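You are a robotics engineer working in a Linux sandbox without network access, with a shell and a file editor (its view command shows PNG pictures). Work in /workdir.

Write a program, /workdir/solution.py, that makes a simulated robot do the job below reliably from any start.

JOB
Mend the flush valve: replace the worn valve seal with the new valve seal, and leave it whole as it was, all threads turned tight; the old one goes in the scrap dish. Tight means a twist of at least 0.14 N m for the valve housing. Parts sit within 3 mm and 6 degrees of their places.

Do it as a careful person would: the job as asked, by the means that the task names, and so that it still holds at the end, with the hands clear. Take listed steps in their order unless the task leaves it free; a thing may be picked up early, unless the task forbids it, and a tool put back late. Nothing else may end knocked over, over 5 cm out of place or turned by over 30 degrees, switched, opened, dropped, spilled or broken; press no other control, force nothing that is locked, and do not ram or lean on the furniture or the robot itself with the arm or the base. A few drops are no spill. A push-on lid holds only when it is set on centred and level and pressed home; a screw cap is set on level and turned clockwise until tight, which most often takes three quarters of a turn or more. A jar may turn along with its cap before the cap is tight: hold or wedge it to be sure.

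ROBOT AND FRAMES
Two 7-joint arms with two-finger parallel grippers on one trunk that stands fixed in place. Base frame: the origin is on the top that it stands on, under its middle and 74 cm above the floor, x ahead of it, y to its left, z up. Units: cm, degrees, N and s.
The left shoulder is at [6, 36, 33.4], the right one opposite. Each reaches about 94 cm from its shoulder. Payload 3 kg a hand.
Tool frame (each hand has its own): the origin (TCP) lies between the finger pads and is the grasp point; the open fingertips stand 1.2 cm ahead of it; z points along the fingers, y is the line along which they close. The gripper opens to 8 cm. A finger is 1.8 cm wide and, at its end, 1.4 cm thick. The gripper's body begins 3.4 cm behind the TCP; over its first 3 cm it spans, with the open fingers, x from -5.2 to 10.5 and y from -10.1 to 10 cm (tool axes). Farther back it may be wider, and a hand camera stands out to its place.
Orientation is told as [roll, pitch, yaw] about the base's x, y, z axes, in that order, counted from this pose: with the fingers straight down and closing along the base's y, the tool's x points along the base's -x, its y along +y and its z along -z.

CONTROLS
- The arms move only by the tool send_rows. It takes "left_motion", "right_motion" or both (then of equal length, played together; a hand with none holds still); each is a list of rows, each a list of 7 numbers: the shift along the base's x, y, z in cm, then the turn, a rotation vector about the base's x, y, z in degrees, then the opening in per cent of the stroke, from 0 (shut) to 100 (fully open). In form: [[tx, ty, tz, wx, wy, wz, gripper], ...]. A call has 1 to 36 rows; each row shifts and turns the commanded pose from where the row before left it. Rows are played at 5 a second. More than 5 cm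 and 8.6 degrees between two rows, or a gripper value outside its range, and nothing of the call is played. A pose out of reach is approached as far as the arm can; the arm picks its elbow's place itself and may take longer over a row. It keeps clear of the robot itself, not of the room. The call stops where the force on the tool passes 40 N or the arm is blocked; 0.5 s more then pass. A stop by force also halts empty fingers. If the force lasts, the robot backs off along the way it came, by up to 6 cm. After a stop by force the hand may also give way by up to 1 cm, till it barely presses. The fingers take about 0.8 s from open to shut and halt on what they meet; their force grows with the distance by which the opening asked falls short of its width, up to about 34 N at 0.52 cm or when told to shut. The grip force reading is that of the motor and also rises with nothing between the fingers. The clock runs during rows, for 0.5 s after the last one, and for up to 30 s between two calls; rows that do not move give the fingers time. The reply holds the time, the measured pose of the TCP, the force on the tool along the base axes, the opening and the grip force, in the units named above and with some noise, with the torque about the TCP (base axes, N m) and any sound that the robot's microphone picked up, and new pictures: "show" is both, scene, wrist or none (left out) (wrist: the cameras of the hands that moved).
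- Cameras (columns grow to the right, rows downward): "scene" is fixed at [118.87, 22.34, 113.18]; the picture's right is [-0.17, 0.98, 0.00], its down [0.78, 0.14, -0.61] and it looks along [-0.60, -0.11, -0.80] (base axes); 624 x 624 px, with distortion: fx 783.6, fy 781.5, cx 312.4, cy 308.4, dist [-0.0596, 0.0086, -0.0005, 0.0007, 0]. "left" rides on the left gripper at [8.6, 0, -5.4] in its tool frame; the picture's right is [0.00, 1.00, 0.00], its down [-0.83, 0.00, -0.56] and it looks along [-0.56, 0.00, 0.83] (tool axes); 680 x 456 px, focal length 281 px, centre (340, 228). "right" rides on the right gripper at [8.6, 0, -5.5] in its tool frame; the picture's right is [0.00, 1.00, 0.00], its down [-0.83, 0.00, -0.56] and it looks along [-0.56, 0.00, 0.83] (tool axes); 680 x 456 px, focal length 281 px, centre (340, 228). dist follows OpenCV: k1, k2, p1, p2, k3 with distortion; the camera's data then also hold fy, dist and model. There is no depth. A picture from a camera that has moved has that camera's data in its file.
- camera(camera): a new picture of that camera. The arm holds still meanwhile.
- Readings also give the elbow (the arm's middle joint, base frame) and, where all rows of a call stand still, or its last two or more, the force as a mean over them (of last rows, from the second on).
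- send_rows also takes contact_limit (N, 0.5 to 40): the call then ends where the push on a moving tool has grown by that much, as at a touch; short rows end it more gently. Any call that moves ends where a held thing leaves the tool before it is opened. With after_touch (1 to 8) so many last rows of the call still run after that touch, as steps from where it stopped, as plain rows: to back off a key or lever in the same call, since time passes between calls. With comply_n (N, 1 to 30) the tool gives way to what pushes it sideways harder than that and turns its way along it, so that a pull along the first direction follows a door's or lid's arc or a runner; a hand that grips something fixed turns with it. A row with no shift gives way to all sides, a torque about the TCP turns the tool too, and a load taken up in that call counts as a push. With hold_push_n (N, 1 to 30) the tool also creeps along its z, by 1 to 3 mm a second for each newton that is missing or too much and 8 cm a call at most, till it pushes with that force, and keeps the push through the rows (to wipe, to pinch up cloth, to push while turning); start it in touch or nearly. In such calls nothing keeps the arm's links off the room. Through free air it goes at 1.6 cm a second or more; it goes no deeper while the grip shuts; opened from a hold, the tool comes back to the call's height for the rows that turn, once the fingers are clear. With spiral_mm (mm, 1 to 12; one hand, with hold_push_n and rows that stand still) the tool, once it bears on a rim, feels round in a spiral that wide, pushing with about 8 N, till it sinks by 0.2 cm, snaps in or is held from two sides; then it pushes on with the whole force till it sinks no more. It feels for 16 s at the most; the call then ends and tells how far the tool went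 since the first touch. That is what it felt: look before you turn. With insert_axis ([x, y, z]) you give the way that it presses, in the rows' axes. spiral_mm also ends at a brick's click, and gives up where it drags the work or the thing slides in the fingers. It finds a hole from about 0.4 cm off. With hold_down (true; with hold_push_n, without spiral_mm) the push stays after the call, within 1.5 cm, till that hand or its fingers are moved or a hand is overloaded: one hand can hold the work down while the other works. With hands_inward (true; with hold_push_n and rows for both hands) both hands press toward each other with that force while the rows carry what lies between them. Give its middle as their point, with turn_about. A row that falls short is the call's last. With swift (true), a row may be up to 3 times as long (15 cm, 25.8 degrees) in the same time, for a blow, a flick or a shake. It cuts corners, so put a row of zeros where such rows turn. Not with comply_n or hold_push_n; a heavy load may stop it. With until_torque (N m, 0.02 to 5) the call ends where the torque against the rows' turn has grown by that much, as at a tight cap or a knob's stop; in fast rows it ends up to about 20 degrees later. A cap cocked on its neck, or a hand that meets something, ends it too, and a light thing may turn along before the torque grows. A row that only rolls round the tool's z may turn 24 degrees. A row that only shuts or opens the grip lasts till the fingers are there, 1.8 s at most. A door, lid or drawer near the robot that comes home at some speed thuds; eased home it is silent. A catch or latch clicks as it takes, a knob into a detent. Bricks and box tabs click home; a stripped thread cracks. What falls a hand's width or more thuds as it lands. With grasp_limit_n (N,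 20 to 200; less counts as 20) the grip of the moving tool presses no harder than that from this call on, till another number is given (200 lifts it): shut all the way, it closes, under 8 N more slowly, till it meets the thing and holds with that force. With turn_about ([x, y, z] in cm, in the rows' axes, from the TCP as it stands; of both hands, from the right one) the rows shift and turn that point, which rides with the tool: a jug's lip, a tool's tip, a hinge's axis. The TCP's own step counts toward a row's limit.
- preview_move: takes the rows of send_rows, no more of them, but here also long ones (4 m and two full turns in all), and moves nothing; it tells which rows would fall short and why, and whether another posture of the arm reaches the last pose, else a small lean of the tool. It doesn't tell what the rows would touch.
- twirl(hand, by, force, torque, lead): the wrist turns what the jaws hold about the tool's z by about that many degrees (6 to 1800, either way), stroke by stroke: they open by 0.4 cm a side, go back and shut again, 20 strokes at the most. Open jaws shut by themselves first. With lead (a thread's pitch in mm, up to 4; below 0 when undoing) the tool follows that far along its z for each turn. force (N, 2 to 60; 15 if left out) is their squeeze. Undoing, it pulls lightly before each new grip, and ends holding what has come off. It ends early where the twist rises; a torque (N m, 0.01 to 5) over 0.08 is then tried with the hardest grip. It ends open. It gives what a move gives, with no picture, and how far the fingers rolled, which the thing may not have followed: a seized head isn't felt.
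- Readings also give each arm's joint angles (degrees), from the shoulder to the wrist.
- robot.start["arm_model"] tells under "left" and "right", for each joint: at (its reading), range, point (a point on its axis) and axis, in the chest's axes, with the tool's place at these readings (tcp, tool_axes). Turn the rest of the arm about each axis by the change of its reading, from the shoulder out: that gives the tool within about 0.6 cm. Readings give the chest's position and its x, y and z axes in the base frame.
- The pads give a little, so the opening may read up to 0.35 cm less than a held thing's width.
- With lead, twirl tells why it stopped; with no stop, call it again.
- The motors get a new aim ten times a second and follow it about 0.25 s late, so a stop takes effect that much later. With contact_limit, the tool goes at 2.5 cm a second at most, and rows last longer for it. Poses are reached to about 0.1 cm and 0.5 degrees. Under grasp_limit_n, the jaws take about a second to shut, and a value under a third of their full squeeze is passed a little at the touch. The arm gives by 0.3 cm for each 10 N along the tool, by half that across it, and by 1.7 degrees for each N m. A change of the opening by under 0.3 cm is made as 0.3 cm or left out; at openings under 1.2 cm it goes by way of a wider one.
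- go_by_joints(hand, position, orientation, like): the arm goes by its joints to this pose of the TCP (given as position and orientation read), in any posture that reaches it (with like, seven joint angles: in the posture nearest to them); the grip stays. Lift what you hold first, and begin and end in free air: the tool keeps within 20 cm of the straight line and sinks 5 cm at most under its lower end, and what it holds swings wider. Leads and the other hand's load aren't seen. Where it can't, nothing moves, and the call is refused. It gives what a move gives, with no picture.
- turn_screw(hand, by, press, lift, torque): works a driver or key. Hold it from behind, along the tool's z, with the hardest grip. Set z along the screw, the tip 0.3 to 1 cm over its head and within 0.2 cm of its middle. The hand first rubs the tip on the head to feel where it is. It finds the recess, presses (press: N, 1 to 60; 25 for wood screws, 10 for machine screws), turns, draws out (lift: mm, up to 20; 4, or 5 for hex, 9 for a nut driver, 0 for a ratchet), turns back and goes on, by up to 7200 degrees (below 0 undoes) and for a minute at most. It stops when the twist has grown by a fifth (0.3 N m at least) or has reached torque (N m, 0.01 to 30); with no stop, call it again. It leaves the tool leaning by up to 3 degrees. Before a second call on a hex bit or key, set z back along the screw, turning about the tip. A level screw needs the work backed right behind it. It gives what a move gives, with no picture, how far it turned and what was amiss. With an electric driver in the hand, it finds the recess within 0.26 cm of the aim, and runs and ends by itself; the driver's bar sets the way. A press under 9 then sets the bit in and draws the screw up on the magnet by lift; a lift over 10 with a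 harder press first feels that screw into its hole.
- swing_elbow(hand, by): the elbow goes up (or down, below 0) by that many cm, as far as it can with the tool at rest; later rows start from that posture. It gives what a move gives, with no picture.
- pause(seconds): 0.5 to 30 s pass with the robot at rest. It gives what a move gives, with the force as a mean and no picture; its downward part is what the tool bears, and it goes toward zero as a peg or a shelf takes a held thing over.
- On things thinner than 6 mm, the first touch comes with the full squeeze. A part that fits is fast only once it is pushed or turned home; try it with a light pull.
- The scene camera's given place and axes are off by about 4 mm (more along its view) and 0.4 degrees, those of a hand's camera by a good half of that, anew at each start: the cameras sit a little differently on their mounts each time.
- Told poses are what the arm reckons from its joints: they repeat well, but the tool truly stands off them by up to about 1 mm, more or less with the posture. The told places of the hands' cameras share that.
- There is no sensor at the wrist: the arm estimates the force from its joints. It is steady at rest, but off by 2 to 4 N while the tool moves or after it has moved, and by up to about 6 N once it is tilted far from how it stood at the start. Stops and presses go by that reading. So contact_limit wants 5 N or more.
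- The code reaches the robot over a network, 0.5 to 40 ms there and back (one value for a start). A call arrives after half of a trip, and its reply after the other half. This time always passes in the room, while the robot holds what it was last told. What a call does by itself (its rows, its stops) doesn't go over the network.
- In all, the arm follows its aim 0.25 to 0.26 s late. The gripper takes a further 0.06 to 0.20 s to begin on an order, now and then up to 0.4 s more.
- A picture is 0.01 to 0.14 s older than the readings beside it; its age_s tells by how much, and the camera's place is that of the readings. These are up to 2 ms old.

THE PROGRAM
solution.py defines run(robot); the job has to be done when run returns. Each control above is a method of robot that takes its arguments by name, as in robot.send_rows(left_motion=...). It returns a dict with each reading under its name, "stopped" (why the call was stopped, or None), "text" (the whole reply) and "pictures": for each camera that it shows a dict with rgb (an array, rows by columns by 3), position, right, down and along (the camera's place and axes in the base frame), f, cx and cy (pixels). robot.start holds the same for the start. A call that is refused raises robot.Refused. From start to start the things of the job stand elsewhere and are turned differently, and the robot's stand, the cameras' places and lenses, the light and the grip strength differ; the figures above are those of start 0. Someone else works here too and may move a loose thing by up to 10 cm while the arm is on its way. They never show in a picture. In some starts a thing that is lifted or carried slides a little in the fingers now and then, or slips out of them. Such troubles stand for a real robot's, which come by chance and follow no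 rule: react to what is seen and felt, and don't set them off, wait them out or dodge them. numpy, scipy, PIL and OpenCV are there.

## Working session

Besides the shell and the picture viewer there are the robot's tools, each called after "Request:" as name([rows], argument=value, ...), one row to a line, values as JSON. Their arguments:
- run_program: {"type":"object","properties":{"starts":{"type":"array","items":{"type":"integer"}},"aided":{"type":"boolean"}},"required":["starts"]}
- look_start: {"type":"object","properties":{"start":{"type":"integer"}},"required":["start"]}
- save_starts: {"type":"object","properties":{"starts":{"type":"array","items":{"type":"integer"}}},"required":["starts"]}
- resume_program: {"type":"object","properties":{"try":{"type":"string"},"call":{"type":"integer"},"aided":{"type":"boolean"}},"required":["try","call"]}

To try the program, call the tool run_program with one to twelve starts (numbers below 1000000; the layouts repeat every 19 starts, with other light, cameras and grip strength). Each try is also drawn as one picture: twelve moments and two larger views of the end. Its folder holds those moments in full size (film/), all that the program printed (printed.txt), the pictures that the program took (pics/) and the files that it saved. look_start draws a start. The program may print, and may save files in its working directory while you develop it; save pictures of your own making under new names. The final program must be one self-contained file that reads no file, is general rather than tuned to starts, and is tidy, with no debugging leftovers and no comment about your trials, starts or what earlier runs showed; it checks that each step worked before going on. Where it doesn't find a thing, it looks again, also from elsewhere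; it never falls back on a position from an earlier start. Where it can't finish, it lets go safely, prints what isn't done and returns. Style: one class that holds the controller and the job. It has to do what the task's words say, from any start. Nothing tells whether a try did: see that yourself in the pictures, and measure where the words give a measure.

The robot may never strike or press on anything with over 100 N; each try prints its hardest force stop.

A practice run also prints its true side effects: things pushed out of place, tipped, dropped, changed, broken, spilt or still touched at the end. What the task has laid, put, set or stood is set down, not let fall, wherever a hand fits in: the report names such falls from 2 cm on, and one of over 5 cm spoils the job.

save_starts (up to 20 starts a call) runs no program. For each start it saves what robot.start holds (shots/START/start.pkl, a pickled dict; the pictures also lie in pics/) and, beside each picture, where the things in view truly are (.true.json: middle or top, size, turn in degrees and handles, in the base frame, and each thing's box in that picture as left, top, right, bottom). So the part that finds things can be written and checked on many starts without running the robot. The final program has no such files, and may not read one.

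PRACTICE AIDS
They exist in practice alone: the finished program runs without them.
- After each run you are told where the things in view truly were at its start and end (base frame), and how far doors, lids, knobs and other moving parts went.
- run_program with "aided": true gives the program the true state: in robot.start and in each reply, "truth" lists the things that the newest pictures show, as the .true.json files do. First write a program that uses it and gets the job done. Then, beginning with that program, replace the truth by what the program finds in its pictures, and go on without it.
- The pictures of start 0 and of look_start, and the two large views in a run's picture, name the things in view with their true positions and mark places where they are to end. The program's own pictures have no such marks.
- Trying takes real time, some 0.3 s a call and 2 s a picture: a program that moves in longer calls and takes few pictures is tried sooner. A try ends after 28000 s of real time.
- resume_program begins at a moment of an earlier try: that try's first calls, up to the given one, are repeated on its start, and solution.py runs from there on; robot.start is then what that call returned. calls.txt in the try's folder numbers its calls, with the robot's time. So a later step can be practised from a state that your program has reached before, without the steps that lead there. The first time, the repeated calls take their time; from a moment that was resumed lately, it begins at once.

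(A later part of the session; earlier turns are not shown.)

```bash
cd /workdir && cat src/a_head.py src/a_view.py src/a_xmodels.py
```

```text
"""Mend the flush valve: strip it, change its seal and build it up again.

Lengths are in cm, angles in degrees, forces in N; poses are 4 x 4 matrices in the base frame.
"""
import itertools

import cv2
import numpy as np
from scipy import ndimage
from scipy.spatial.transform import Rotation

HANDS = ("left", "right")
OTHER = {"left": "right", "right": "left"}
SIDEWAYS = np.array([0.0, 1.0, 0.0])
UP = np.array([0.0, 0.0, 1.0])
FINGERS_DOWN = np.diag([-1.0, 1.0, -1.0])
AZIMUTHS = np.arange(0.0, 360.0, 15.0)
FINGERTIPS = 1.25  # how far they stand ahead of the grasp point
STIFFNESS = 21.0  # N for each cm that the arm and the pads give along the tool
UNEASE = np.array([0.003, 0.008, 0.006, 0.004, 0.005, 0.003, 0.004])  # a degree off mid-range
REST = (25.0, 66.0, 46.0)  # where the left hand waits; the right one waits opposite
LOOKOUTS = [(24.0, 8.0, 46.0), (55.0, 5.0, 44.0), (52.0, 42.0, 44.0)]

# Balls that cover the right wrist and hand (the left is their mirror image):
# x, y, z in the tool frame, and radius.
HAND_BALLS = np.array(
    [(0, 0, -b, 4.9) for b in (13.5, 19, 25)]
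    + [(0, y, -b, 2.4) for y in (-8, -4, 0, 4, 8) for b in (5.4, 8.5)]
    + [(0, y, -b, 1.4) for y in (-4.8, 4.8) for b in (0, 2.5)]
    + [(0, -7, -13, 2.8), (-4, 0, -6, 2.2), (9.3, 0, -6.3, 2.0), (5.5, 0, -8, 1.2)])
# Upright cylinders that cover the trunk and the arms' columns: x, y, radius, top.
TRUNK_POSTS = [(1, 0, 7.5, 16), (-3, 0, 3.0, 120),
               (6, 36, 7, 36), (1, 36, 11, 8), (6, -36, 7, 36), (1, -36, 11, 8)]
# The same for the things of the job: radius, top.
THING_POSTS = {"valve": [(6.6, 1.1), (2.9, 14.3)], "dish": [(7.2, 2.2)], "tray": [(7.2, 1.1)],
               "seal": [(2.2, 1.8)], "worn seal": [(2.2, 1.8)], "button": [(2.1, 1.9)],
               "housing": [(2.9, 10.2)], "plunger": [(2.2, 6.4)]}

# The map of the table top: corner, cell size and number of cells along x, y and z.
MAP_CORNER = np.array([-30.0, -90.0, 0.0])
MAP_CELL = 1.5
MAP_SHAPE = (88, 121, 32)
TALLEST = 28.0  # taken as the height of whatever cannot be seen over


def first(items):
    return next(iter(items), None)


def cross_matrix(axis):
    return np.cross(np.eye(3), axis)


def spin(axis, degrees):
    """Rotation matrices about one unit axis."""
    k = cross_matrix(axis)
    angle = np.radians(np.asarray(degrees, float))[..., None, None]
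    return np.eye(3) + np.sin(angle) * k + (1 - np.cos(angle)) * (k @ k)


def apply(matrix, vector):
    return (matrix @ np.asarray(vector)[..., None])[..., 0]


def transposed(matrix):
    return np.swapaxes(matrix, -1, -2)


def wrapped(degrees, period=360):
    return (degrees + period / 2) % period - period / 2


def heading(azimuth):
    return apply(spin(UP, azimuth), np.array([1.0, 0.0, 0.0]))


def at_height(place, z):
    return np.array([place[0], place[1], z], float)


def make_pose(position, rotation):
    position, rotation = np.asarray(position, float), np.asarray(rotation, float)
    pose = np.zeros(np.broadcast_shapes(position.shape[:-1], rotation.shape[:-2]) + (4, 4))
    pose[..., :3, :3], pose[..., :3, 3], pose[..., 3, 3] = rotation, position, 1
    return pose


def hand_pose(position, azimuth, lean=0.0):
    """The hand leans from upright till it points along the azimuth; its camera is on that side."""
    return make_pose(position, spin(UP, azimuth + 180) @ spin(SIDEWAYS, lean) @ FINGERS_DOWN)


def stance(pose):
    """The azimuth and the lean of a hand."""
    azimuth = np.degrees(np.arctan2(pose[1, 1], pose[0, 1])) + 90
    return azimuth, np.degrees(np.arctan2(pose[:3, 2] @ heading(azimuth), -pose[2, 2]))


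def roll_pitch_yaw(pose):
    """The orientation of a hand as the robot tells it."""
    turn = pose[:3, :3] @ FINGERS_DOWN
    yaw = np.degrees(np.arctan2(turn[1, 0], turn[0, 0]))
    rest = spin(UP, -yaw) @ turn
    return [*np.degrees(np.arctan2(-rest[[1, 2], [2, 0]], rest[[1, 0], [1, 0]])).tolist(), float(yaw)]


def on_side(hand, point):
    return np.multiply(point, (1, 1 if hand == "left" else -1, 1))


def shifted(pose, shift):
    return make_pose(pose[..., :3, 3] + shift, pose[..., :3, :3])


def lifted_to(pose, z):
    return shifted(pose, UP * (z - pose[2, 3]))


def turn_between(first, second):
    return Rotation.from_matrix(second[:3, :3] @ first[:3, :3].T).as_rotvec(degrees=True)


def line(first, second, step=4.0, turn_step=8.0):
    """Evenly spaced poses from just after the first up to the second."""
    shift, turn = second[:3, 3] - first[:3, 3], turn_between(first, second)
    count = int(np.ceil(max(np.linalg.norm(shift) / step, np.linalg.norm(turn) / turn_step, 1)))
    part = np.arange(1, count + 1)[:, None] / count
    turns = Rotation.from_rotvec(part * turn, degrees=True).as_matrix()
    return make_pose(first[:3, 3] + part * shift, turns @ first[:3, :3])


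def polyline(*poses):
    return np.concatenate([poses[0][None]] + [line(a, b) for a, b in zip(poses, poses[1:])])


def sweep(pivot, first, second, long_way):
    """Poses that swing round an upright pivot, the hand turning the short or the long way."""
    ends = []
    for pose in (first, second):
        x, y, _ = pose[:3, 3] - pivot
        ends.append(np.array([np.hypot(x, y), np.degrees(np.arctan2(y, x)), pose[2, 3], *stance(pose)]))
    change = ends[1] - ends[0]
    twist = wrapped(change[3] - change[1])
    change[3] = change[1] + twist - 360 * np.sign(twist) * long_way
    around = np.radians(change[1]) * max(ends[0][0], ends[1][0])
    count = int(max(np.linalg.norm([change[0], around, change[2]]) / 4, np.hypot(*change[3:]) / 7.5)) + 1
    radius, bearing, z, azimuth, lean = (ends[0] + np.linspace(0, 1, count + 1)[:, None] * change).T
    points = at_height(pivot, 0) + radius[:, None] * heading(bearing) + z[:, None] * UP
    return hand_pose(points, azimuth, lean)


def padded(paths):
    """Paths in one array, the shorter ones resting at their ends."""
    longest = max(len(path) for path in paths)
    return np.array([path[np.minimum(np.arange(longest), len(path) - 1)] for path in paths])


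def ball_gaps(first, second):
    """The gap between each ball of one set and each of another; a ball is x, y, z and radius."""
    a, b = first[..., :3], second[..., :3]
    squares = (a ** 2).sum(-1)[..., :, None] + (b ** 2).sum(-1)[..., None, :] - 2 * a @ transposed(b)
    return np.sqrt(np.maximum(squares, 0)) - first[..., :, None, 3] - second[..., None, :, 3]


def angle_about(axis, first, second):
    """The turn about the axis that takes the first vector towards the second."""
    flat = (first * second).sum(-1) - (first @ axis) * (second @ axis)
    return np.degrees(np.arctan2(np.cross(first, second) @ axis, flat))


def two_turns(outer, inner, source, goal, branch):
    """Turns about two crossing axes that take source to goal, and whether there are any."""
    cosine, normal = outer @ inner, np.cross(outer, inner)
    a = (cosine * (source @ inner) - goal @ outer) / (cosine ** 2 - 1)
    b = (cosine * (goal @ outer) - source @ inner) / (cosine ** 2 - 1)
    rest = ((goal * goal).sum(-1) - a ** 2 - b ** 2 - 2 * a * b * cosine) / (normal @ normal)
    middle = a[:, None] * outer + b[:, None] * inner
    middle += branch * np.sqrt(np.maximum(rest, 0))[:, None] * normal
    return angle_about(outer, middle, goal), angle_about(inner, source, middle), rest >= 0




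def project(view, points):
    """Pixel columns and rows of points; those behind the camera fall far outside."""
    local = (points - view["camera"][:3, 3]) @ view["camera"][:3, :3]
    depth = local[..., 2:]
    pixels = view["f"] * local[..., :2] / np.maximum(depth, 0.5) + view["centre"]
    return np.where(depth > 0.5, pixels, -1e4)


def lookup(image, pixels, outside=0.0):
    flat = pixels.reshape(-1, 2).T[::-1]
    return ndimage.map_coordinates(image, flat, order=1, cval=outside).reshape(pixels.shape[:-1])


def tints(rgb):
    """Log red/green, green/blue and brightness, counted from those of the table's wood."""
    logs = np.log(cv2.GaussianBlur(rgb.astype(np.float32), (0, 0), 0.7) + 6)
    tint = logs @ np.array([[1, 0, 0.5], [-1, 1, 0.3], [0, -1, 0.2]], np.float32)
    sample = tint[::2, ::2].reshape(-1, 3)
    counts, reds, yellows = np.histogram2d(sample[:, 0], sample[:, 1], 40, [(0, 0.4), (0.1, 0.5)])
    counts = ndimage.gaussian_filter(counts, 1.5) * np.exp(15 * yellows[:-1])
    red, yellow = np.unravel_index(counts.argmax(), counts.shape)
    wood = np.abs(sample[:, :2] - (reds[red], yellows[yellow])).max(1) < 0.05
    return tint - np.median(sample[wood] if wood.any() else sample, axis=0)


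def likeness(view, colour):
    """How like the colour each pixel is, from 0 to 1; "plain" is all but thin dark lines."""
    if colour not in view and colour == "plain":
        lines = cv2.morphologyEx(view["tint"][..., 2], cv2.MORPH_BLACKHAT, np.ones((9, 9), np.uint8))
        view[colour] = 1 - np.minimum(lines / 0.35, 1)
    elif colour not in view:
        middle, spread = np.array(COLOURS[colour], np.float32)
        view[colour] = 1 / (1 + (((np.maximum(view["tint"], -1.3) - middle) / spread) ** 2).sum(2) ** 2)
    return view[colour]


def placed(pose, points):
    return points @ pose[:3, :3].T + pose[:3, 3]


def body(*rings, stretch=(0.0, 0.0)):
    """The corners of a round body from its rings (radius, height), stretched to a rounded box."""
    around = heading(np.arange(5.0, 360.0, 10.0))
    return np.concatenate([radius * around + np.sign(around) * (*stretch, 0) + z * UP for radius, z in rings])


def box(xs, ys, zs):
    return np.array(list(itertools.product(xs, ys, zs)))


def finger_solids(width):
    """The pads and the fingers behind them, in the tool frame."""
    pad = box((-0.95, 0.95), (0, 0.86), (-0.45, 0.95))
    link = np.vstack([box((-0.95, 0.95), (0.86, 1.3), (-0.45, 0.95)), box((-1.1, 1.1), (1.5, 2.5), (-3.4, -2))])
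    return [(corners + SIDEWAYS * width / 2) * (1, side, 1) for corners in (pad, link) for side in (1, -1)]


def cover(mask, view, points):
    pixels = project(view, points)
    if pixels.min() > -1e4:
        cv2.fillConvexPoly(mask, cv2.convexHull(np.round(pixels).astype(np.int32)), 1)


def outlines(view, solids, pose):
    """For each coloured solid: the points of its outline that are in sight, and their ways out.

    Solids come top first, so that each may hide those that follow.
    """
    hidden = view["hidden"].copy()
    for colour, corners in solids:
        pixels = project(view, placed(pose, corners))
        if colour and pixels.min() > -1e4:
            order = cv2.convexHull(pixels.astype(np.float32), returnPoints=False)[:, 0]
            order = np.append(order, order[0])
            sides = np.diff(pixels[order], axis=0)
            lengths = np.linalg.norm(sides, axis=1) + 1e-9
            along = np.append(0, np.cumsum(lengths))
            side, part = np.divmod(np.interp((np.arange(OUTLINE_POINTS) + 0.5) / OUTLINE_POINTS,
                                             along / along[-1], np.arange(len(along))), 1)
            side, part = side.astype(int), part[:, None]
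            points = (1 - part) * corners[order[side]] + part * corners[order[side + 1]]
            normals = sides[side, ::-1] * (1, -1) / lengths[side, None]
            spots = project(view, placed(pose, points))[:, None] + normals[:, None] * [[-3], [0], [3]]
            seen = lookup(hidden, spots, 1).max(1) == 0
            yield colour, points[seen], normals[seen]
        cover(hidden, view, placed(pose, corners))


def small_motion(change):
    """A shift and a turn; a unit of turn moves what is 5 cm from the axis by 1 cm."""
    return make_pose(change[..., :3], Rotation.from_rotvec(change[..., 3:] / 5).as_matrix())


def fit(views, solids, pose, freedoms, reach=1.5):
    """Draw a model onto its outline in the pictures, moving it only in the ways given."""
    nudges = small_motion(0.01 * np.asarray(freedoms, float))
    steps = np.linspace(-2, 2, 21)
    middles = (steps[1:] + steps[:-1]) / 2
    for span in np.append(np.geomspace(reach, 0.1, 7), [0.1] * 3):
        system, pull = np.eye(len(nudges)) * 0.3, np.zeros(len(nudges))
        for view in views:
            scale = view["f"] / np.linalg.norm(pose[:3, 3] - view["camera"][:3, 3])
            radius = max(span * scale, 1.6)
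            for colour, points, normals in outlines(view, solids, pose):
                pixels = project(view, placed(pose, points))
                across = pixels[:, None] + radius * steps[:, None] * normals[:, None]
                drops = np.maximum(-np.diff(lookup(likeness(view, colour), across, np.nan)), 0)
                drops = np.nan_to_num(drops) * np.exp(-middles ** 2 / 2)
                weights = drops.sum(1)
                offsets = radius * (drops @ middles) / (weights + 1e-6)
                rates = np.array([((project(view, placed(pose @ nudge, points)) - pixels) * normals).sum(1)
                                  for nudge in nudges]) / 0.01
                system += (rates * weights ** 2 / radius ** 2) @ rates.T
                pull += (rates * weights ** 2 / radius ** 2) @ offsets
        pose = pose @ small_motion(np.linalg.solve(system, pull) @ freedoms)
    return pose


def match(view, solids, pose):
    """How clearly the outline of each colour shows where the model has it, from 0 to 1."""
    contrasts = {colour: [] for colour, _ in solids if colour}
    for colour, points, normals in outlines(view, solids, pose):
        pixels, image = project(view, placed(pose, points)), likeness(view, colour)
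        contrasts[colour].extend(lookup(image, pixels - 3 * normals) - lookup(image, pixels + 3 * normals))
    return {colour: np.sum(values) / max(len(values), OUTLINE_POINTS / 3) for colour, values in contrasts.items()}


def clearness(views, solids, pose):
    return np.mean([list(match(view, solids, pose).values()) for view in views])


def search(views, solids, guess, radius):
    """The pose in which an upright model best shows within a radius of a guess, and how well."""
    offsets = np.arange(-radius, radius + 0.1, 0.8)
    grid = guess[:3, 3] + box(offsets, offsets, (0,))
    shares = np.zeros((len(views), len(grid)))
    coloured = [(colour, corners) for colour, corners in solids if colour]
    for (share, view), (colour, corners) in itertools.product(zip(shares, views), coloured):
        inner = corners.mean(0) + (corners[::7] - corners.mean(0)) * (0.5, 0.5, 0.7)
        image = likeness(view, colour) * (view["hidden"] == 0)
        share += lookup(image, project(view, grid[:, None] + inner)).mean(1) / len(coloured)
    scores = ndimage.gaussian_filter(np.sort(shares, 0)[-2:].mean(0).reshape(len(offsets), -1), 1.2)
    peaks = np.flatnonzero((scores == ndimage.maximum_filter(scores, 5)) & (scores > 0.5 * scores.max()))
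    angular = any(np.ptp(np.hypot(*corners[:36, :2].T)) > 0.1 for _, corners in solids)
    freedoms = ON_TABLE[:2 + angular]
    seeds = [(views[-2:], guess)]
    for peak in peaks[np.argsort(-scores.ravel()[peaks])][:5]:
        best = [views[i] for i in np.argsort(-shares[:, peak])[:2]]
        seeds += [(best, make_pose(grid[peak], spin(UP, yaw))) for yaw in (0, 45, 90, 135)[:1 + 3 * angular]]
    fits = [(best, fit(best, solids, pose, freedoms)) for best, pose in seeds]
    best, pose = max(fits, key=lambda found: clearness(found[0], solids, found[1]))
    pose = fit(best, solids, pose, freedoms, 0.7)
    return pose, clearness(best, solids, pose)


# Colours as tints: their middle and how far they spread.
COLOURS = {"wood": ((0.0, 0.0, -0.2), (0.07, 0.09, 1.5)),
           "blue": ((-0.55, -0.66, -0.8), (0.33, 0.3, 1.5)),
           "red": ((0.95, -0.16, -0.5), (0.52, 0.35, 1.5)),
           "yellow": ((0.05, 0.85, -0.1), (0.3, 0.5, 1.5)),
           "brown": ((0.2, 0.1, -1.0), (0.22, 0.28, 0.6)),
           "pale": ((-0.18, -0.33, 0.0), (0.16, 0.18, 0.9)),
           "slate": ((-0.22, -0.37, -0.9), (0.17, 0.2, 0.8)),
           "black": ((-0.19, -0.33, -1.3), (0.22, 0.28, 0.9))}
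OUTLINE_POINTS = 90
# The things as convex solids, top first, each with its foot at the origin.
SOLIDS = {"button": [("pale", body((2.08, 0), (2.08, 1.7), (1.9, 1.9)))],
          "housing": [("blue", body((2.8, -0.1), (2.8, 9.5), (2.1, 10.2)))],
          "plunger": [(None, body((0.9, 3), (0.9, 6.4))), ("yellow", body((2.17, 0.55), (2.17, 2.95))),
                      (None, body((2.05, 0), (2.05, 0.5)))],
          "seal": [("red", body((2.22, 0), (2.22, 0.45), (1.92, 1.4)))],
          "worn seal": [("brown", body((2.22, 0), (2.22, 0.45), (1.92, 1.4)))],
          "base": [(None, body((0.4, 3.4), (0.4, 13.8))), (None, body((3.1, 1.1), (3.1, 2.2), (2.5, 3.4))),
                   ("slate", body((1.66, 0.3), (1.66, 1.05), stretch=(4.1, 2.5)))],
          "dish": [("black", body((1.5, 0), (1.5, 2.2), stretch=(3.85, 3.85)))]}
# Heights of the parts' feet in the whole valve, top part first, and of the tip of its rod.
SEATS = {"button": 12.4, "housing": 2.2, "plunger": 4.8, "worn seal": 3.4, "seal": 3.4, "base": 0.0}
ROD_TIP = 13.8
TRAY_FLOOR = 0.4
THREAD = 720.0  # degrees from where the housing catches to where it is tight
STROKE = 96.0
# How things are held: height of the grip over the foot, their width, and their own height.
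GRIPS = {"button": (1.45, 4.1, 1.9), "housing": (9.2, 5.55, 10.2), "plunger": (6.1, 1.75, 6.4),
         "seal": (1.45, 4.0, 1.4), "worn seal": (1.5, 4.0, 1.4),
         "valve": (11.4, 5.55, 14.3), "base": (12.3, 0.75, 13.8)}
ON_TABLE = np.eye(6)[[0, 1, 5]]
IN_HAND = np.eye(6)[[0, 1, 2, 4]]


def grip_pose(name, foot, azimuth, lean=0.0):
    """Where the hand grips a thing that stands at this place."""
    short = 0.7 * np.sin(np.radians(lean))
    return hand_pose(foot + UP * GRIPS[name][0] - short * heading(azimuth), azimuth, lean)


def holder_poses(place, azimuth, height):
    """A level hand that holds the valve at this height: above and behind it, behind it, and on it."""
    behind = at_height(place, height) - 12 * heading(azimuth)
    points = at_height(behind, 22), behind, at_height(place, height) - 0.4 * heading(azimuth)
    return hand_pose(np.array(points), azimuth, 90)


def down_to(pose, height):
    """The path straight down to a pose from this far above it."""
    return polyline(shifted(pose, UP * height), pose)


def yaw_of(pose):
    return np.degrees(np.arctan2(pose[1, 0], pose[0, 0]))


def turned(pose, degrees):
    """The pose turned about the upright through its own origin."""
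    return make_pose(pose[:3, 3], spin(UP, degrees) @ pose[:3, :3])
```

```bash
cd /workdir && cat src/b_init.py src/c_kin.py src/d_motion.py
```

```text
class ValveJob:
    """The controller of the two arms, and the job that they do."""

    def __init__(self, robot):
        self.robot = robot
        self.reading = dict(robot.start)
        self.arms = {hand: self.read_arm(hand) for hand in HANDS}
        self.aim = {hand: self.pose(hand) for hand in HANDS}
        self.opening = dict.fromkeys(HANDS, 100.0)
        self.idle_force = dict.fromkeys(HANDS, 0.0)
        self.mounts = dict.fromkeys(HANDS, np.eye(4))  # how each camera sits off its told place
        self.loads = dict.fromkeys(HANDS)  # what each hand carries, and how
        self.resting = dict.fromkeys(HANDS)  # the balls of each arm where it waits
        self.dropped = []  # hands and what has slipped from them
        self.heard = ""
        self.free_space = np.zeros(MAP_SHAPE) + np.arange(MAP_SHAPE[2]) * MAP_CELL - TALLEST
        self.inland = None  # how far each cell of the table top is from its edge
        self.things = {}  # poses of what stands loose on the table
        self.stack = {name: z for name, z in SEATS.items() if name != "seal"}  # what is on the valve
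        self.home = None  # where the valve is to be left
        self.button_yaw = 0.0  # how the button is turned on the valve
        self.screwed = THREAD  # how far the housing is turned on

    # ------------------------------------------------------------------ readings

    def pose(self, hand):
        turn = Rotation.from_euler("xyz", self.reading[hand + "_orientation"], degrees=True)
        return make_pose(self.reading[hand + "_position"], turn.as_matrix() @ FINGERS_DOWN)

    def joints(self, hand):
        return np.array(self.reading[hand + "_joint angles"])

    def width(self, hand):
        return self.reading[hand + "_gripper_width"]

    def standing(self, hand):
        return self.balls(hand, self.joints(hand))

    # ------------------------------------------------------------------ the arms' geometry

    def read_arm(self, hand):
        """The arm's joints and the balls that cover it, as they stand at the start."""
        model = self.robot.start["arm_model"][hand]
        chest = np.array(self.robot.start["chest position"])
        points, axes = np.array(model["point"]) + chest, np.array(model["axis"])
        axes /= np.linalg.norm(axes, axis=1)[:, None]
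        tool = make_pose(model["tcp"] + chest, np.transpose(model["tool_axes"]))
        twists = np.zeros((7, 4, 4))
        for twist, axis, point in zip(twists, axes, points):
            twist[:3, :3], twist[:3, 3] = cross_matrix(axis), -np.cross(axis, point)
        shoulder, elbow, wrist = points[0], points[3], points[4]
        upper = axes[2] * np.sign(axes[2] @ (elbow - shoulder))
        fore = axes[4] * np.sign(axes[4] @ (wrist - elbow))
        mirror = 1 if hand == "right" else -1
        inwards = mirror * axes[5]
        balls = [(0, shoulder + 7 * axes[1], 6.0), (0, shoulder - 7 * axes[1], 6.0),
                 (2, shoulder + 13 * upper, 7.0), (2, shoulder + 24 * upper, 6.5),
                 (3, elbow + 5.3 * axes[3], 6.0), (3, elbow - 5.3 * axes[3], 6.0),
                 (3, wrist - 32 * fore, 6.3), (3, wrist - 24 * fore, 6.0),
                 (4, wrist - 16 * fore + 4 * inwards, 5.5), (4, wrist - 8 * fore + 8 * inwards, 4.5),
                 (4, wrist + 7 * inwards, 5.8), (5, wrist, 5.5)]
        arm_count = len(balls)
        balls += [(6, (tool @ [x, mirror * y, z, 1])[:3], radius) for x, y, z, radius in HAND_BALLS]
        limits = np.array(model["range"])
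        limits[3, 0] = max(limits[3, 0], 30)  # a stretched arm neither steers nor feels well
        return dict(at=np.array(model["at"]), limits=limits, points=points, axes=axes, tool=tool,
                    twists=twists, squares=twists @ twists, arm_count=arm_count,
                    links=np.array([ball[0] for ball in balls]),
                    centres=np.array([[*ball[1], 1] for ball in balls]),
                    radii=np.array([ball[2] for ball in balls]))

    def link_motions(self, hand, joints):
        """How each link has moved from where it stood at the start."""
        arm = self.arms[hand]
        angle = np.radians(joints - arm["at"])[..., None, None]
        links = np.eye(4) + np.sin(angle) * arm["twists"] + (1 - np.cos(angle)) * arm["squares"]
        for j in range(1, 7):
            links[..., j, :, :] = links[..., j - 1, :, :] @ links[..., j, :, :]
        return links

    def balls(self, hand, joints):
        """Centre and radius of the balls that cover the arm at these joint angles."""
        arm = self.arms[hand]
        balls = apply(self.link_motions(hand, joints)[..., arm["links"], :, :], arm["centres"])
        balls[..., 3] = arm["radii"]
        return balls

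    def postures(self, hand, poses):
        """The postures that reach each pose, sampled over the last joint: pose numbers, angles."""
        arm = self.arms[hand]
        axes, limits, at = arm["axes"], arm["limits"], arm["at"]
        shoulder, elbow, wrist, flange = arm["points"][[0, 3, 4, 6]]
        samples = np.arange(limits[6, 0] + 8, limits[6, 1] - 7, 8.0) - at[6]
        number, q7 = np.repeat(np.arange(len(poses)), len(samples)), np.tile(samples, len(poses))
        back = spin(axes[6], -q7)
        motion = poses[number] @ np.linalg.inv(arm["tool"])
        motion = motion @ make_pose(flange - back @ flange, back)
        goal = apply(transposed(motion[:, :3, :3]), shoulder - motion[:, :3, 3]) - wrist
        fore, upper = wrist - elbow, shoulder - elbow
        cosine = (fore @ fore + upper @ upper - (goal ** 2).sum(1))
        cosine /= 2 * np.linalg.norm(fore) * np.linalg.norm(upper)
        q4 = angle_about(axes[3], fore, upper) - np.degrees(np.arccos(np.clip(cosine, -1, 1)))
        bend = spin(axes[3], q4)
        bent = transposed(bend) @ upper - fore
        numbers, solutions, middle = [], [], limits.mean(1)
        for wrist_branch in (1, -1):
            q5, q6, wrist_ok = two_turns(axes[4], axes[5], goal, bent, wrist_branch)
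            rest = motion[:, :3, :3] @ transposed(bend @ spin(axes[4], q5) @ spin(axes[5], q6))
            for branch in (1, -1):
                q1, q2, shoulder_ok = two_turns(axes[0], axes[1], axes[2], rest @ axes[2], branch)
                roll = transposed(spin(axes[0], q1) @ spin(axes[1], q2)) @ rest
                q3 = angle_about(axes[2], axes[3], roll @ axes[3])
                joints = wrapped(np.stack([q1, q2, q3, q4, q5, q6, q7], 1) + at - middle) + middle
                ok = wrist_ok & shoulder_ok & (abs(cosine) < 1)
                ok &= ((joints > limits[:, 0]) & (joints < limits[:, 1])).all(1)
                numbers.append(number[ok])
                solutions.append(joints[ok])
        return np.concatenate(numbers), np.concatenate(solutions)

    def follow(self, hand, joints, paths):
        """The joint angles along paths, moving the joints as little as may be, and the miss."""
        arm = self.arms[hand]
        trace, misses = [], []
        for k in range(paths.shape[1]):
            for _ in range(3):
                links = self.link_motions(hand, joints)
                tool = links[:, 6] @ arm["tool"]
                axes = apply(links[..., :3, :3], arm["axes"])
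                points = apply(links[..., :3, :3], arm["points"]) + links[..., :3, 3]
                rates = np.concatenate([np.cross(axes, tool[:, None, :3, 3] - points), 30 * axes], 2)
                turn = np.cross(tool[:, :3, :3], paths[:, k, :3, :3], axis=1).sum(2) / 2
                error = np.concatenate([paths[:, k, :3, 3] - tool[:, :3, 3], 30 * turn], 1)
                damped = transposed(rates) @ rates + np.eye(6)
                change = np.degrees(rates @ np.linalg.solve(damped, error[..., None]))[..., 0]
                joints = joints + np.clip(change, -12, 12)
            trace.append(joints)
            misses.append(np.linalg.norm(error, axis=1))
        return np.stack(trace, 1), np.stack(misses, 1)

    # ------------------------------------------------------------------ planning

    def room(self, points, skip=()):
        """How far points are from all that stands on the table, bar the things named."""
        cells = ((points - MAP_CORNER) / MAP_CELL).reshape(-1, 3).T
        room = ndimage.map_coordinates(self.free_space, cells, order=1, mode="nearest").reshape(points.shape[:-1])
        posts = TRUNK_POSTS + [(*pose[:2, 3], *post) for name, pose in self.things.items()
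                               if name not in skip for post in THING_POSTS[name]]
        for x, y, radius, top in posts:
            aside = np.hypot(points[..., 0] - x, points[..., 1] - y) - radius
            room = np.minimum(room, np.hypot(np.maximum(aside, 0), np.maximum(points[..., 2] - top, 0)))
        return room

    def margin(self, hand, joints, other, skip=(), close_work=False):
        """What a posture has to spare, in cm, to the room, the other arm's balls and its limits.

        In close work the two hands are placed to fit each other, so only their arms are kept apart.
        """
        arm = self.arms[hand]
        count = arm["arm_count"]
        balls = self.balls(hand, joints)
        centres, radii = balls[..., :3], arm["radii"]
        gaps = self.room(centres, skip) - radii - 1.0
        gaps[..., :count] = np.minimum(gaps[..., :count] - 1.5, centres[..., :count, 2] - radii[:count] - 1)
        gaps[..., :3] = np.inf  # these sit on the arm's own column
        gaps[..., 9:] = np.minimum(gaps[..., 9:], ball_gaps(balls[..., 9:, :], balls[..., :4, :]).min(-1) - 1.5)
        if other is not None:
            apart = ball_gaps(balls, other.reshape(-1, 4)) - 2.0
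            if close_work:
                apart[..., count:, np.arange(apart.shape[-1]) % len(radii) >= count] = np.inf
            gaps = np.minimum(gaps, apart.min(-1))
        spare = gaps.min(-1)
        if self.loads[hand]:
            load = self.loads[hand]
            foot = (self.link_motions(hand, joints)[..., 6, :, :] @ arm["tool"] @ load["grip"])[..., :3, 3]
            spare = np.minimum(spare, self.room(foot + UP, skip) - THING_POSTS[load["name"]][0][0] - 1)
        slack = np.minimum(joints - arm["limits"][:, 0], arm["limits"][:, 1] - joints).min(-1)
        return np.minimum(spare, (slack - 4) / 4)

    def rate(self, hand, joints, paths, other, **conditions):
        """Follow paths from postures: the joint angles, and the margin at each pose."""
        trace, misses = self.follow(hand, joints, paths)
        margins = self.margin(hand, trace, other, **conditions)
        return trace, np.where(misses > 0.3, -9.0, margins)

    def options(self, hand, paths, other=None, **conditions):
        """The best way to follow each of these paths, best first, if it has any."""
        paths = padded(paths)
        numbers, joints = self.postures(hand, paths[:, 0])
        if len(numbers) == 0:
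            return []
        unease = np.linalg.norm((joints - self.arms[hand]["limits"].mean(1)) * UNEASE, axis=1)
        margins = self.margin(hand, joints, other, **conditions)
        order = np.argsort(unease - np.minimum(margins, 3))
        order = order[margins[order] >= 0]
        order = np.concatenate([order[numbers[order] == n][:8] for n in range(len(paths))])
        if len(order) == 0:
            return []
        numbers, joints, unease = numbers[order], joints[order], unease[order]
        trace, margins = self.rate(hand, joints, paths[numbers], other, **conditions)
        margins = margins.min(1)
        merits = np.minimum(margins, 3) - unease
        best = {}
        for i in np.argsort(-merits):
            if margins[i] >= 0:
                best.setdefault(numbers[i], dict(hand=hand, number=numbers[i], path=paths[numbers[i]],
                                                 trace=trace[i], margin=margins[i], merit=merits[i],
                                                 other=other, conditions=conditions))
        return list(best.values())


    # ------------------------------------------------------------------ moving

    def note(self, hand, reply):
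        """Take in a reply; tells why the call was stopped, if it was."""
        self.reading.update(reply)
        self.heard += "".join(reply["text"].split("heard:")[1:])
        if reply["stopped"]:
            self.aim[hand] = self.pose(hand)
        for side, load in self.loads.items():
            if load and self.opening[side] == 0 and self.width(side) < load["width"] / 2:
                self.things[load["name"]] = make_pose(at_height(self.pose(side)[:3, 3], 0), np.eye(3))
                self.loads[side] = None
                self.dropped.append((side, load["name"]))
                raise RuntimeError(f"the {load['name']} has slipped from the {side} hand")
        return reply["stopped"]

    def send(self, hand, poses, **options):
        """Lead the hand through poses, one a row. Tells why it stopped, if it did."""
        for begin in range(0, len(poses), 36):
            rows = []
            for pose in poses[begin:begin + 36]:
                aim, self.aim[hand] = self.aim[hand], pose
                rows.append([*(pose[:3, 3] - aim[:3, 3]), *turn_between(aim, pose), self.opening[hand]])
            reply = self.robot.send_rows(**{hand + "_motion": np.round(rows, 4).tolist()}, **options)
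            if self.note(hand, reply):
                return reply["stopped"]
        return None

    def glide(self, hand, poses, **options):
        """Follow poses through free air."""
        stopped = self.send(hand, np.concatenate([poses, poses[-1:]]), **options)
        self.aim[hand] = self.pose(hand)
        self.idle_force[hand] = self.reading[hand + "_force"][2]
        if stopped:
            raise RuntimeError(f"the {hand} hand was stopped on its way: {stopped}")

    def move(self, hand, pose, step=4.0):
        self.glide(hand, line(self.aim[hand], pose, step))

    def creep(self, hand, pose):
        """Move where things are close, and give up at a touch."""
        self.glide(hand, line(self.aim[hand], pose, 0.45), contact_limit=8)

    def feel(self, hand, pose, limit, step=0.15):
        """Move slowly until the push grows by the limit; tells whether it did."""
        stopped = self.send(hand, line(self.aim[hand], pose, step), contact_limit=limit)
        if stopped and "force" not in stopped:
            raise RuntimeError(f"the {hand} hand was stopped at its work: {stopped}")
        return bool(stopped)

    def nudge(self, hand, rise, step=0.25):
        """Shift the aim up or down while in touch, and let the hand come to rest."""
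        goal = shifted(self.aim[hand], UP * rise)
        stopped = self.send(hand, np.concatenate([line(self.aim[hand], goal, step), [goal] * 2]))
        if stopped:
            raise RuntimeError(f"the {hand} hand was stopped at its work: {stopped}")

    def push(self, hand):
        return self.reading[hand + "_force"][2] - self.idle_force[hand]

    def bear(self, hand, force):
        """Press down with this force; with none, ease off whatever the hand pushes or pulls."""
        for _ in range(3):
            if abs(force - self.push(hand)) < 2.5:
                break
            self.nudge(hand, (self.push(hand) - force) / STIFFNESS)

    def jaws(self, hand, width):
        self.opening[hand] = min(100.0, width / 0.08)
        self.send(hand, self.aim[hand][None].repeat(2, 0))

    def travel(self, option):
        """Bring a hand to the start of a planned path, in a posture that can follow it."""
        hand, goal = option["hand"], option["path"][0]
        for attempt in range(4):
            route = self.route(option) if attempt != 2 else None
            if route is not None:
                self.glide(hand, route)
            elif not self.change_posture(option):
                self.unwind(hand)
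            miss = np.linalg.norm(self.pose(hand)[:3] - goal[:3], axis=0) @ (10, 10, 0, 1)
            if miss < 2 and self.fitness(option, self.joints(hand)[None])[0] >= 0:
                return
        raise RuntimeError(f"the {hand} hand does not get to its work")

    def fitness(self, option, joints):
        """What there is to spare when the option's path is begun from these postures."""
        paths = np.repeat(option["path"][None], len(joints), 0)
        _, margins = self.rate(option["hand"], joints, paths, option["other"], **option["conditions"])
        return margins.min(1) - min(option["margin"] - 1.0, 0.0)

    def route(self, option):
        """The shortest safe rows to the start of a planned path, if there are any."""
        hand, start, goal = option["hand"], self.aim[option["hand"]], option["path"][0]
        routes = []
        for height, long_way in itertools.product((0, 26, 34, 42, 50), (False, True)):
            risen, above = (lifted_to(pose, max(pose[2, 3], height)) for pose in (start, goal))
            across = sweep(self.arms[hand]["points"][0], risen, above, long_way)
            routes.append(np.concatenate([line(start, across[0]), across[1:], line(above, goal)]))
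        other = self.standing(OTHER[hand])
        joints = np.tile(self.joints(hand), (len(routes), 1))
        trace, margins = self.rate(hand, joints, padded(routes), other)
        ends = np.minimum(self.margin(hand, joints[0], other), margins[:, -1])
        spare = margins.min(1) - np.clip(ends - 0.5, -3, 0)
        safe = np.minimum(spare, self.fitness(option, trace[:, -1]))
        merits = np.minimum(safe, 2) - np.array([len(route) for route in routes]) / 20
        return routes[np.argmax(np.where(safe >= 0, merits, -np.inf))] if safe.max() >= 0 else None

    def change_posture(self, option):
        """Rise, go by the joints to above the start of a planned path, and come down to it."""
        hand, start, goal = option["hand"], self.aim[option["hand"]], option["path"][0]
        other = self.standing(OTHER[hand])
        ways = []
        for height in (34, 40, 46, 52, 58):
            ups = [line(pose, lifted_to(pose, max(pose[2, 3], height))) for pose in (start, goal)]
            joints = np.array([self.joints(hand), option["trace"][0]])
            trace, margins = self.rate(hand, joints, padded(ups), other)
            swing = self.margin(hand, np.linspace(*trace[:, -1], 30), other).min()
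            if margins.min() > -3 and swing > -3:
                ways.append((min(swing, 3) + height / 50, ups[0][-1], ups[1][-1], trace[1, -1]))
        for _, risen, above, posture in sorted(ways, key=lambda way: -way[0])[:2]:
            self.move(hand, risen)
            try:
                reply = self.robot.go_by_joints(hand=hand, position=above[:3, 3].tolist(),
                                                orientation=roll_pitch_yaw(above), like=posture.tolist())
            except self.robot.Refused:
                continue
            if self.note(hand, reply):
                raise RuntimeError(f"the {hand} arm was stopped on its way: {reply['stopped']}")
            self.aim[hand] = self.pose(hand)
            self.move(hand, goal)
            return True
        return False

    def unwind(self, hand):
        """Bring an arm into an easy posture, high up and with the hand upright."""
        poses = np.concatenate([hand_pose(on_side(hand, spot), AZIMUTHS) for spot in ((45, 30, 46), REST)])
        for option in self.options(hand, poses[:, None], self.standing(OTHER[hand]))[:12:2]:
            route = self.route(option)
            if route is not None:
                self.glide(hand, route)
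            if np.abs(self.joints(hand) - option["trace"][0]).max() < 30 or self.change_posture(option):
                return

    def go_to(self, hand, poses):
        """Go to whichever of these poses suits the arm best."""
        options = self.options(hand, [pose[None] for pose in poses], self.standing(OTHER[hand]))
        if not options:
            raise RuntimeError(f"the {hand} hand has nowhere to go")
        self.travel(min(options, key=self.effort))

    def effort(self, option):
        return np.abs(option["trace"][0] - self.joints(option["hand"])).max() / 60 - option["merit"]

    def rest(self, hand):
        spot = on_side(hand, REST)
        if np.linalg.norm(self.pose(hand)[:3, 3] - spot) > 2:
            self.go_to(hand, hand_pose(spot, AZIMUTHS))
        self.resting[hand] = self.standing(hand)
```

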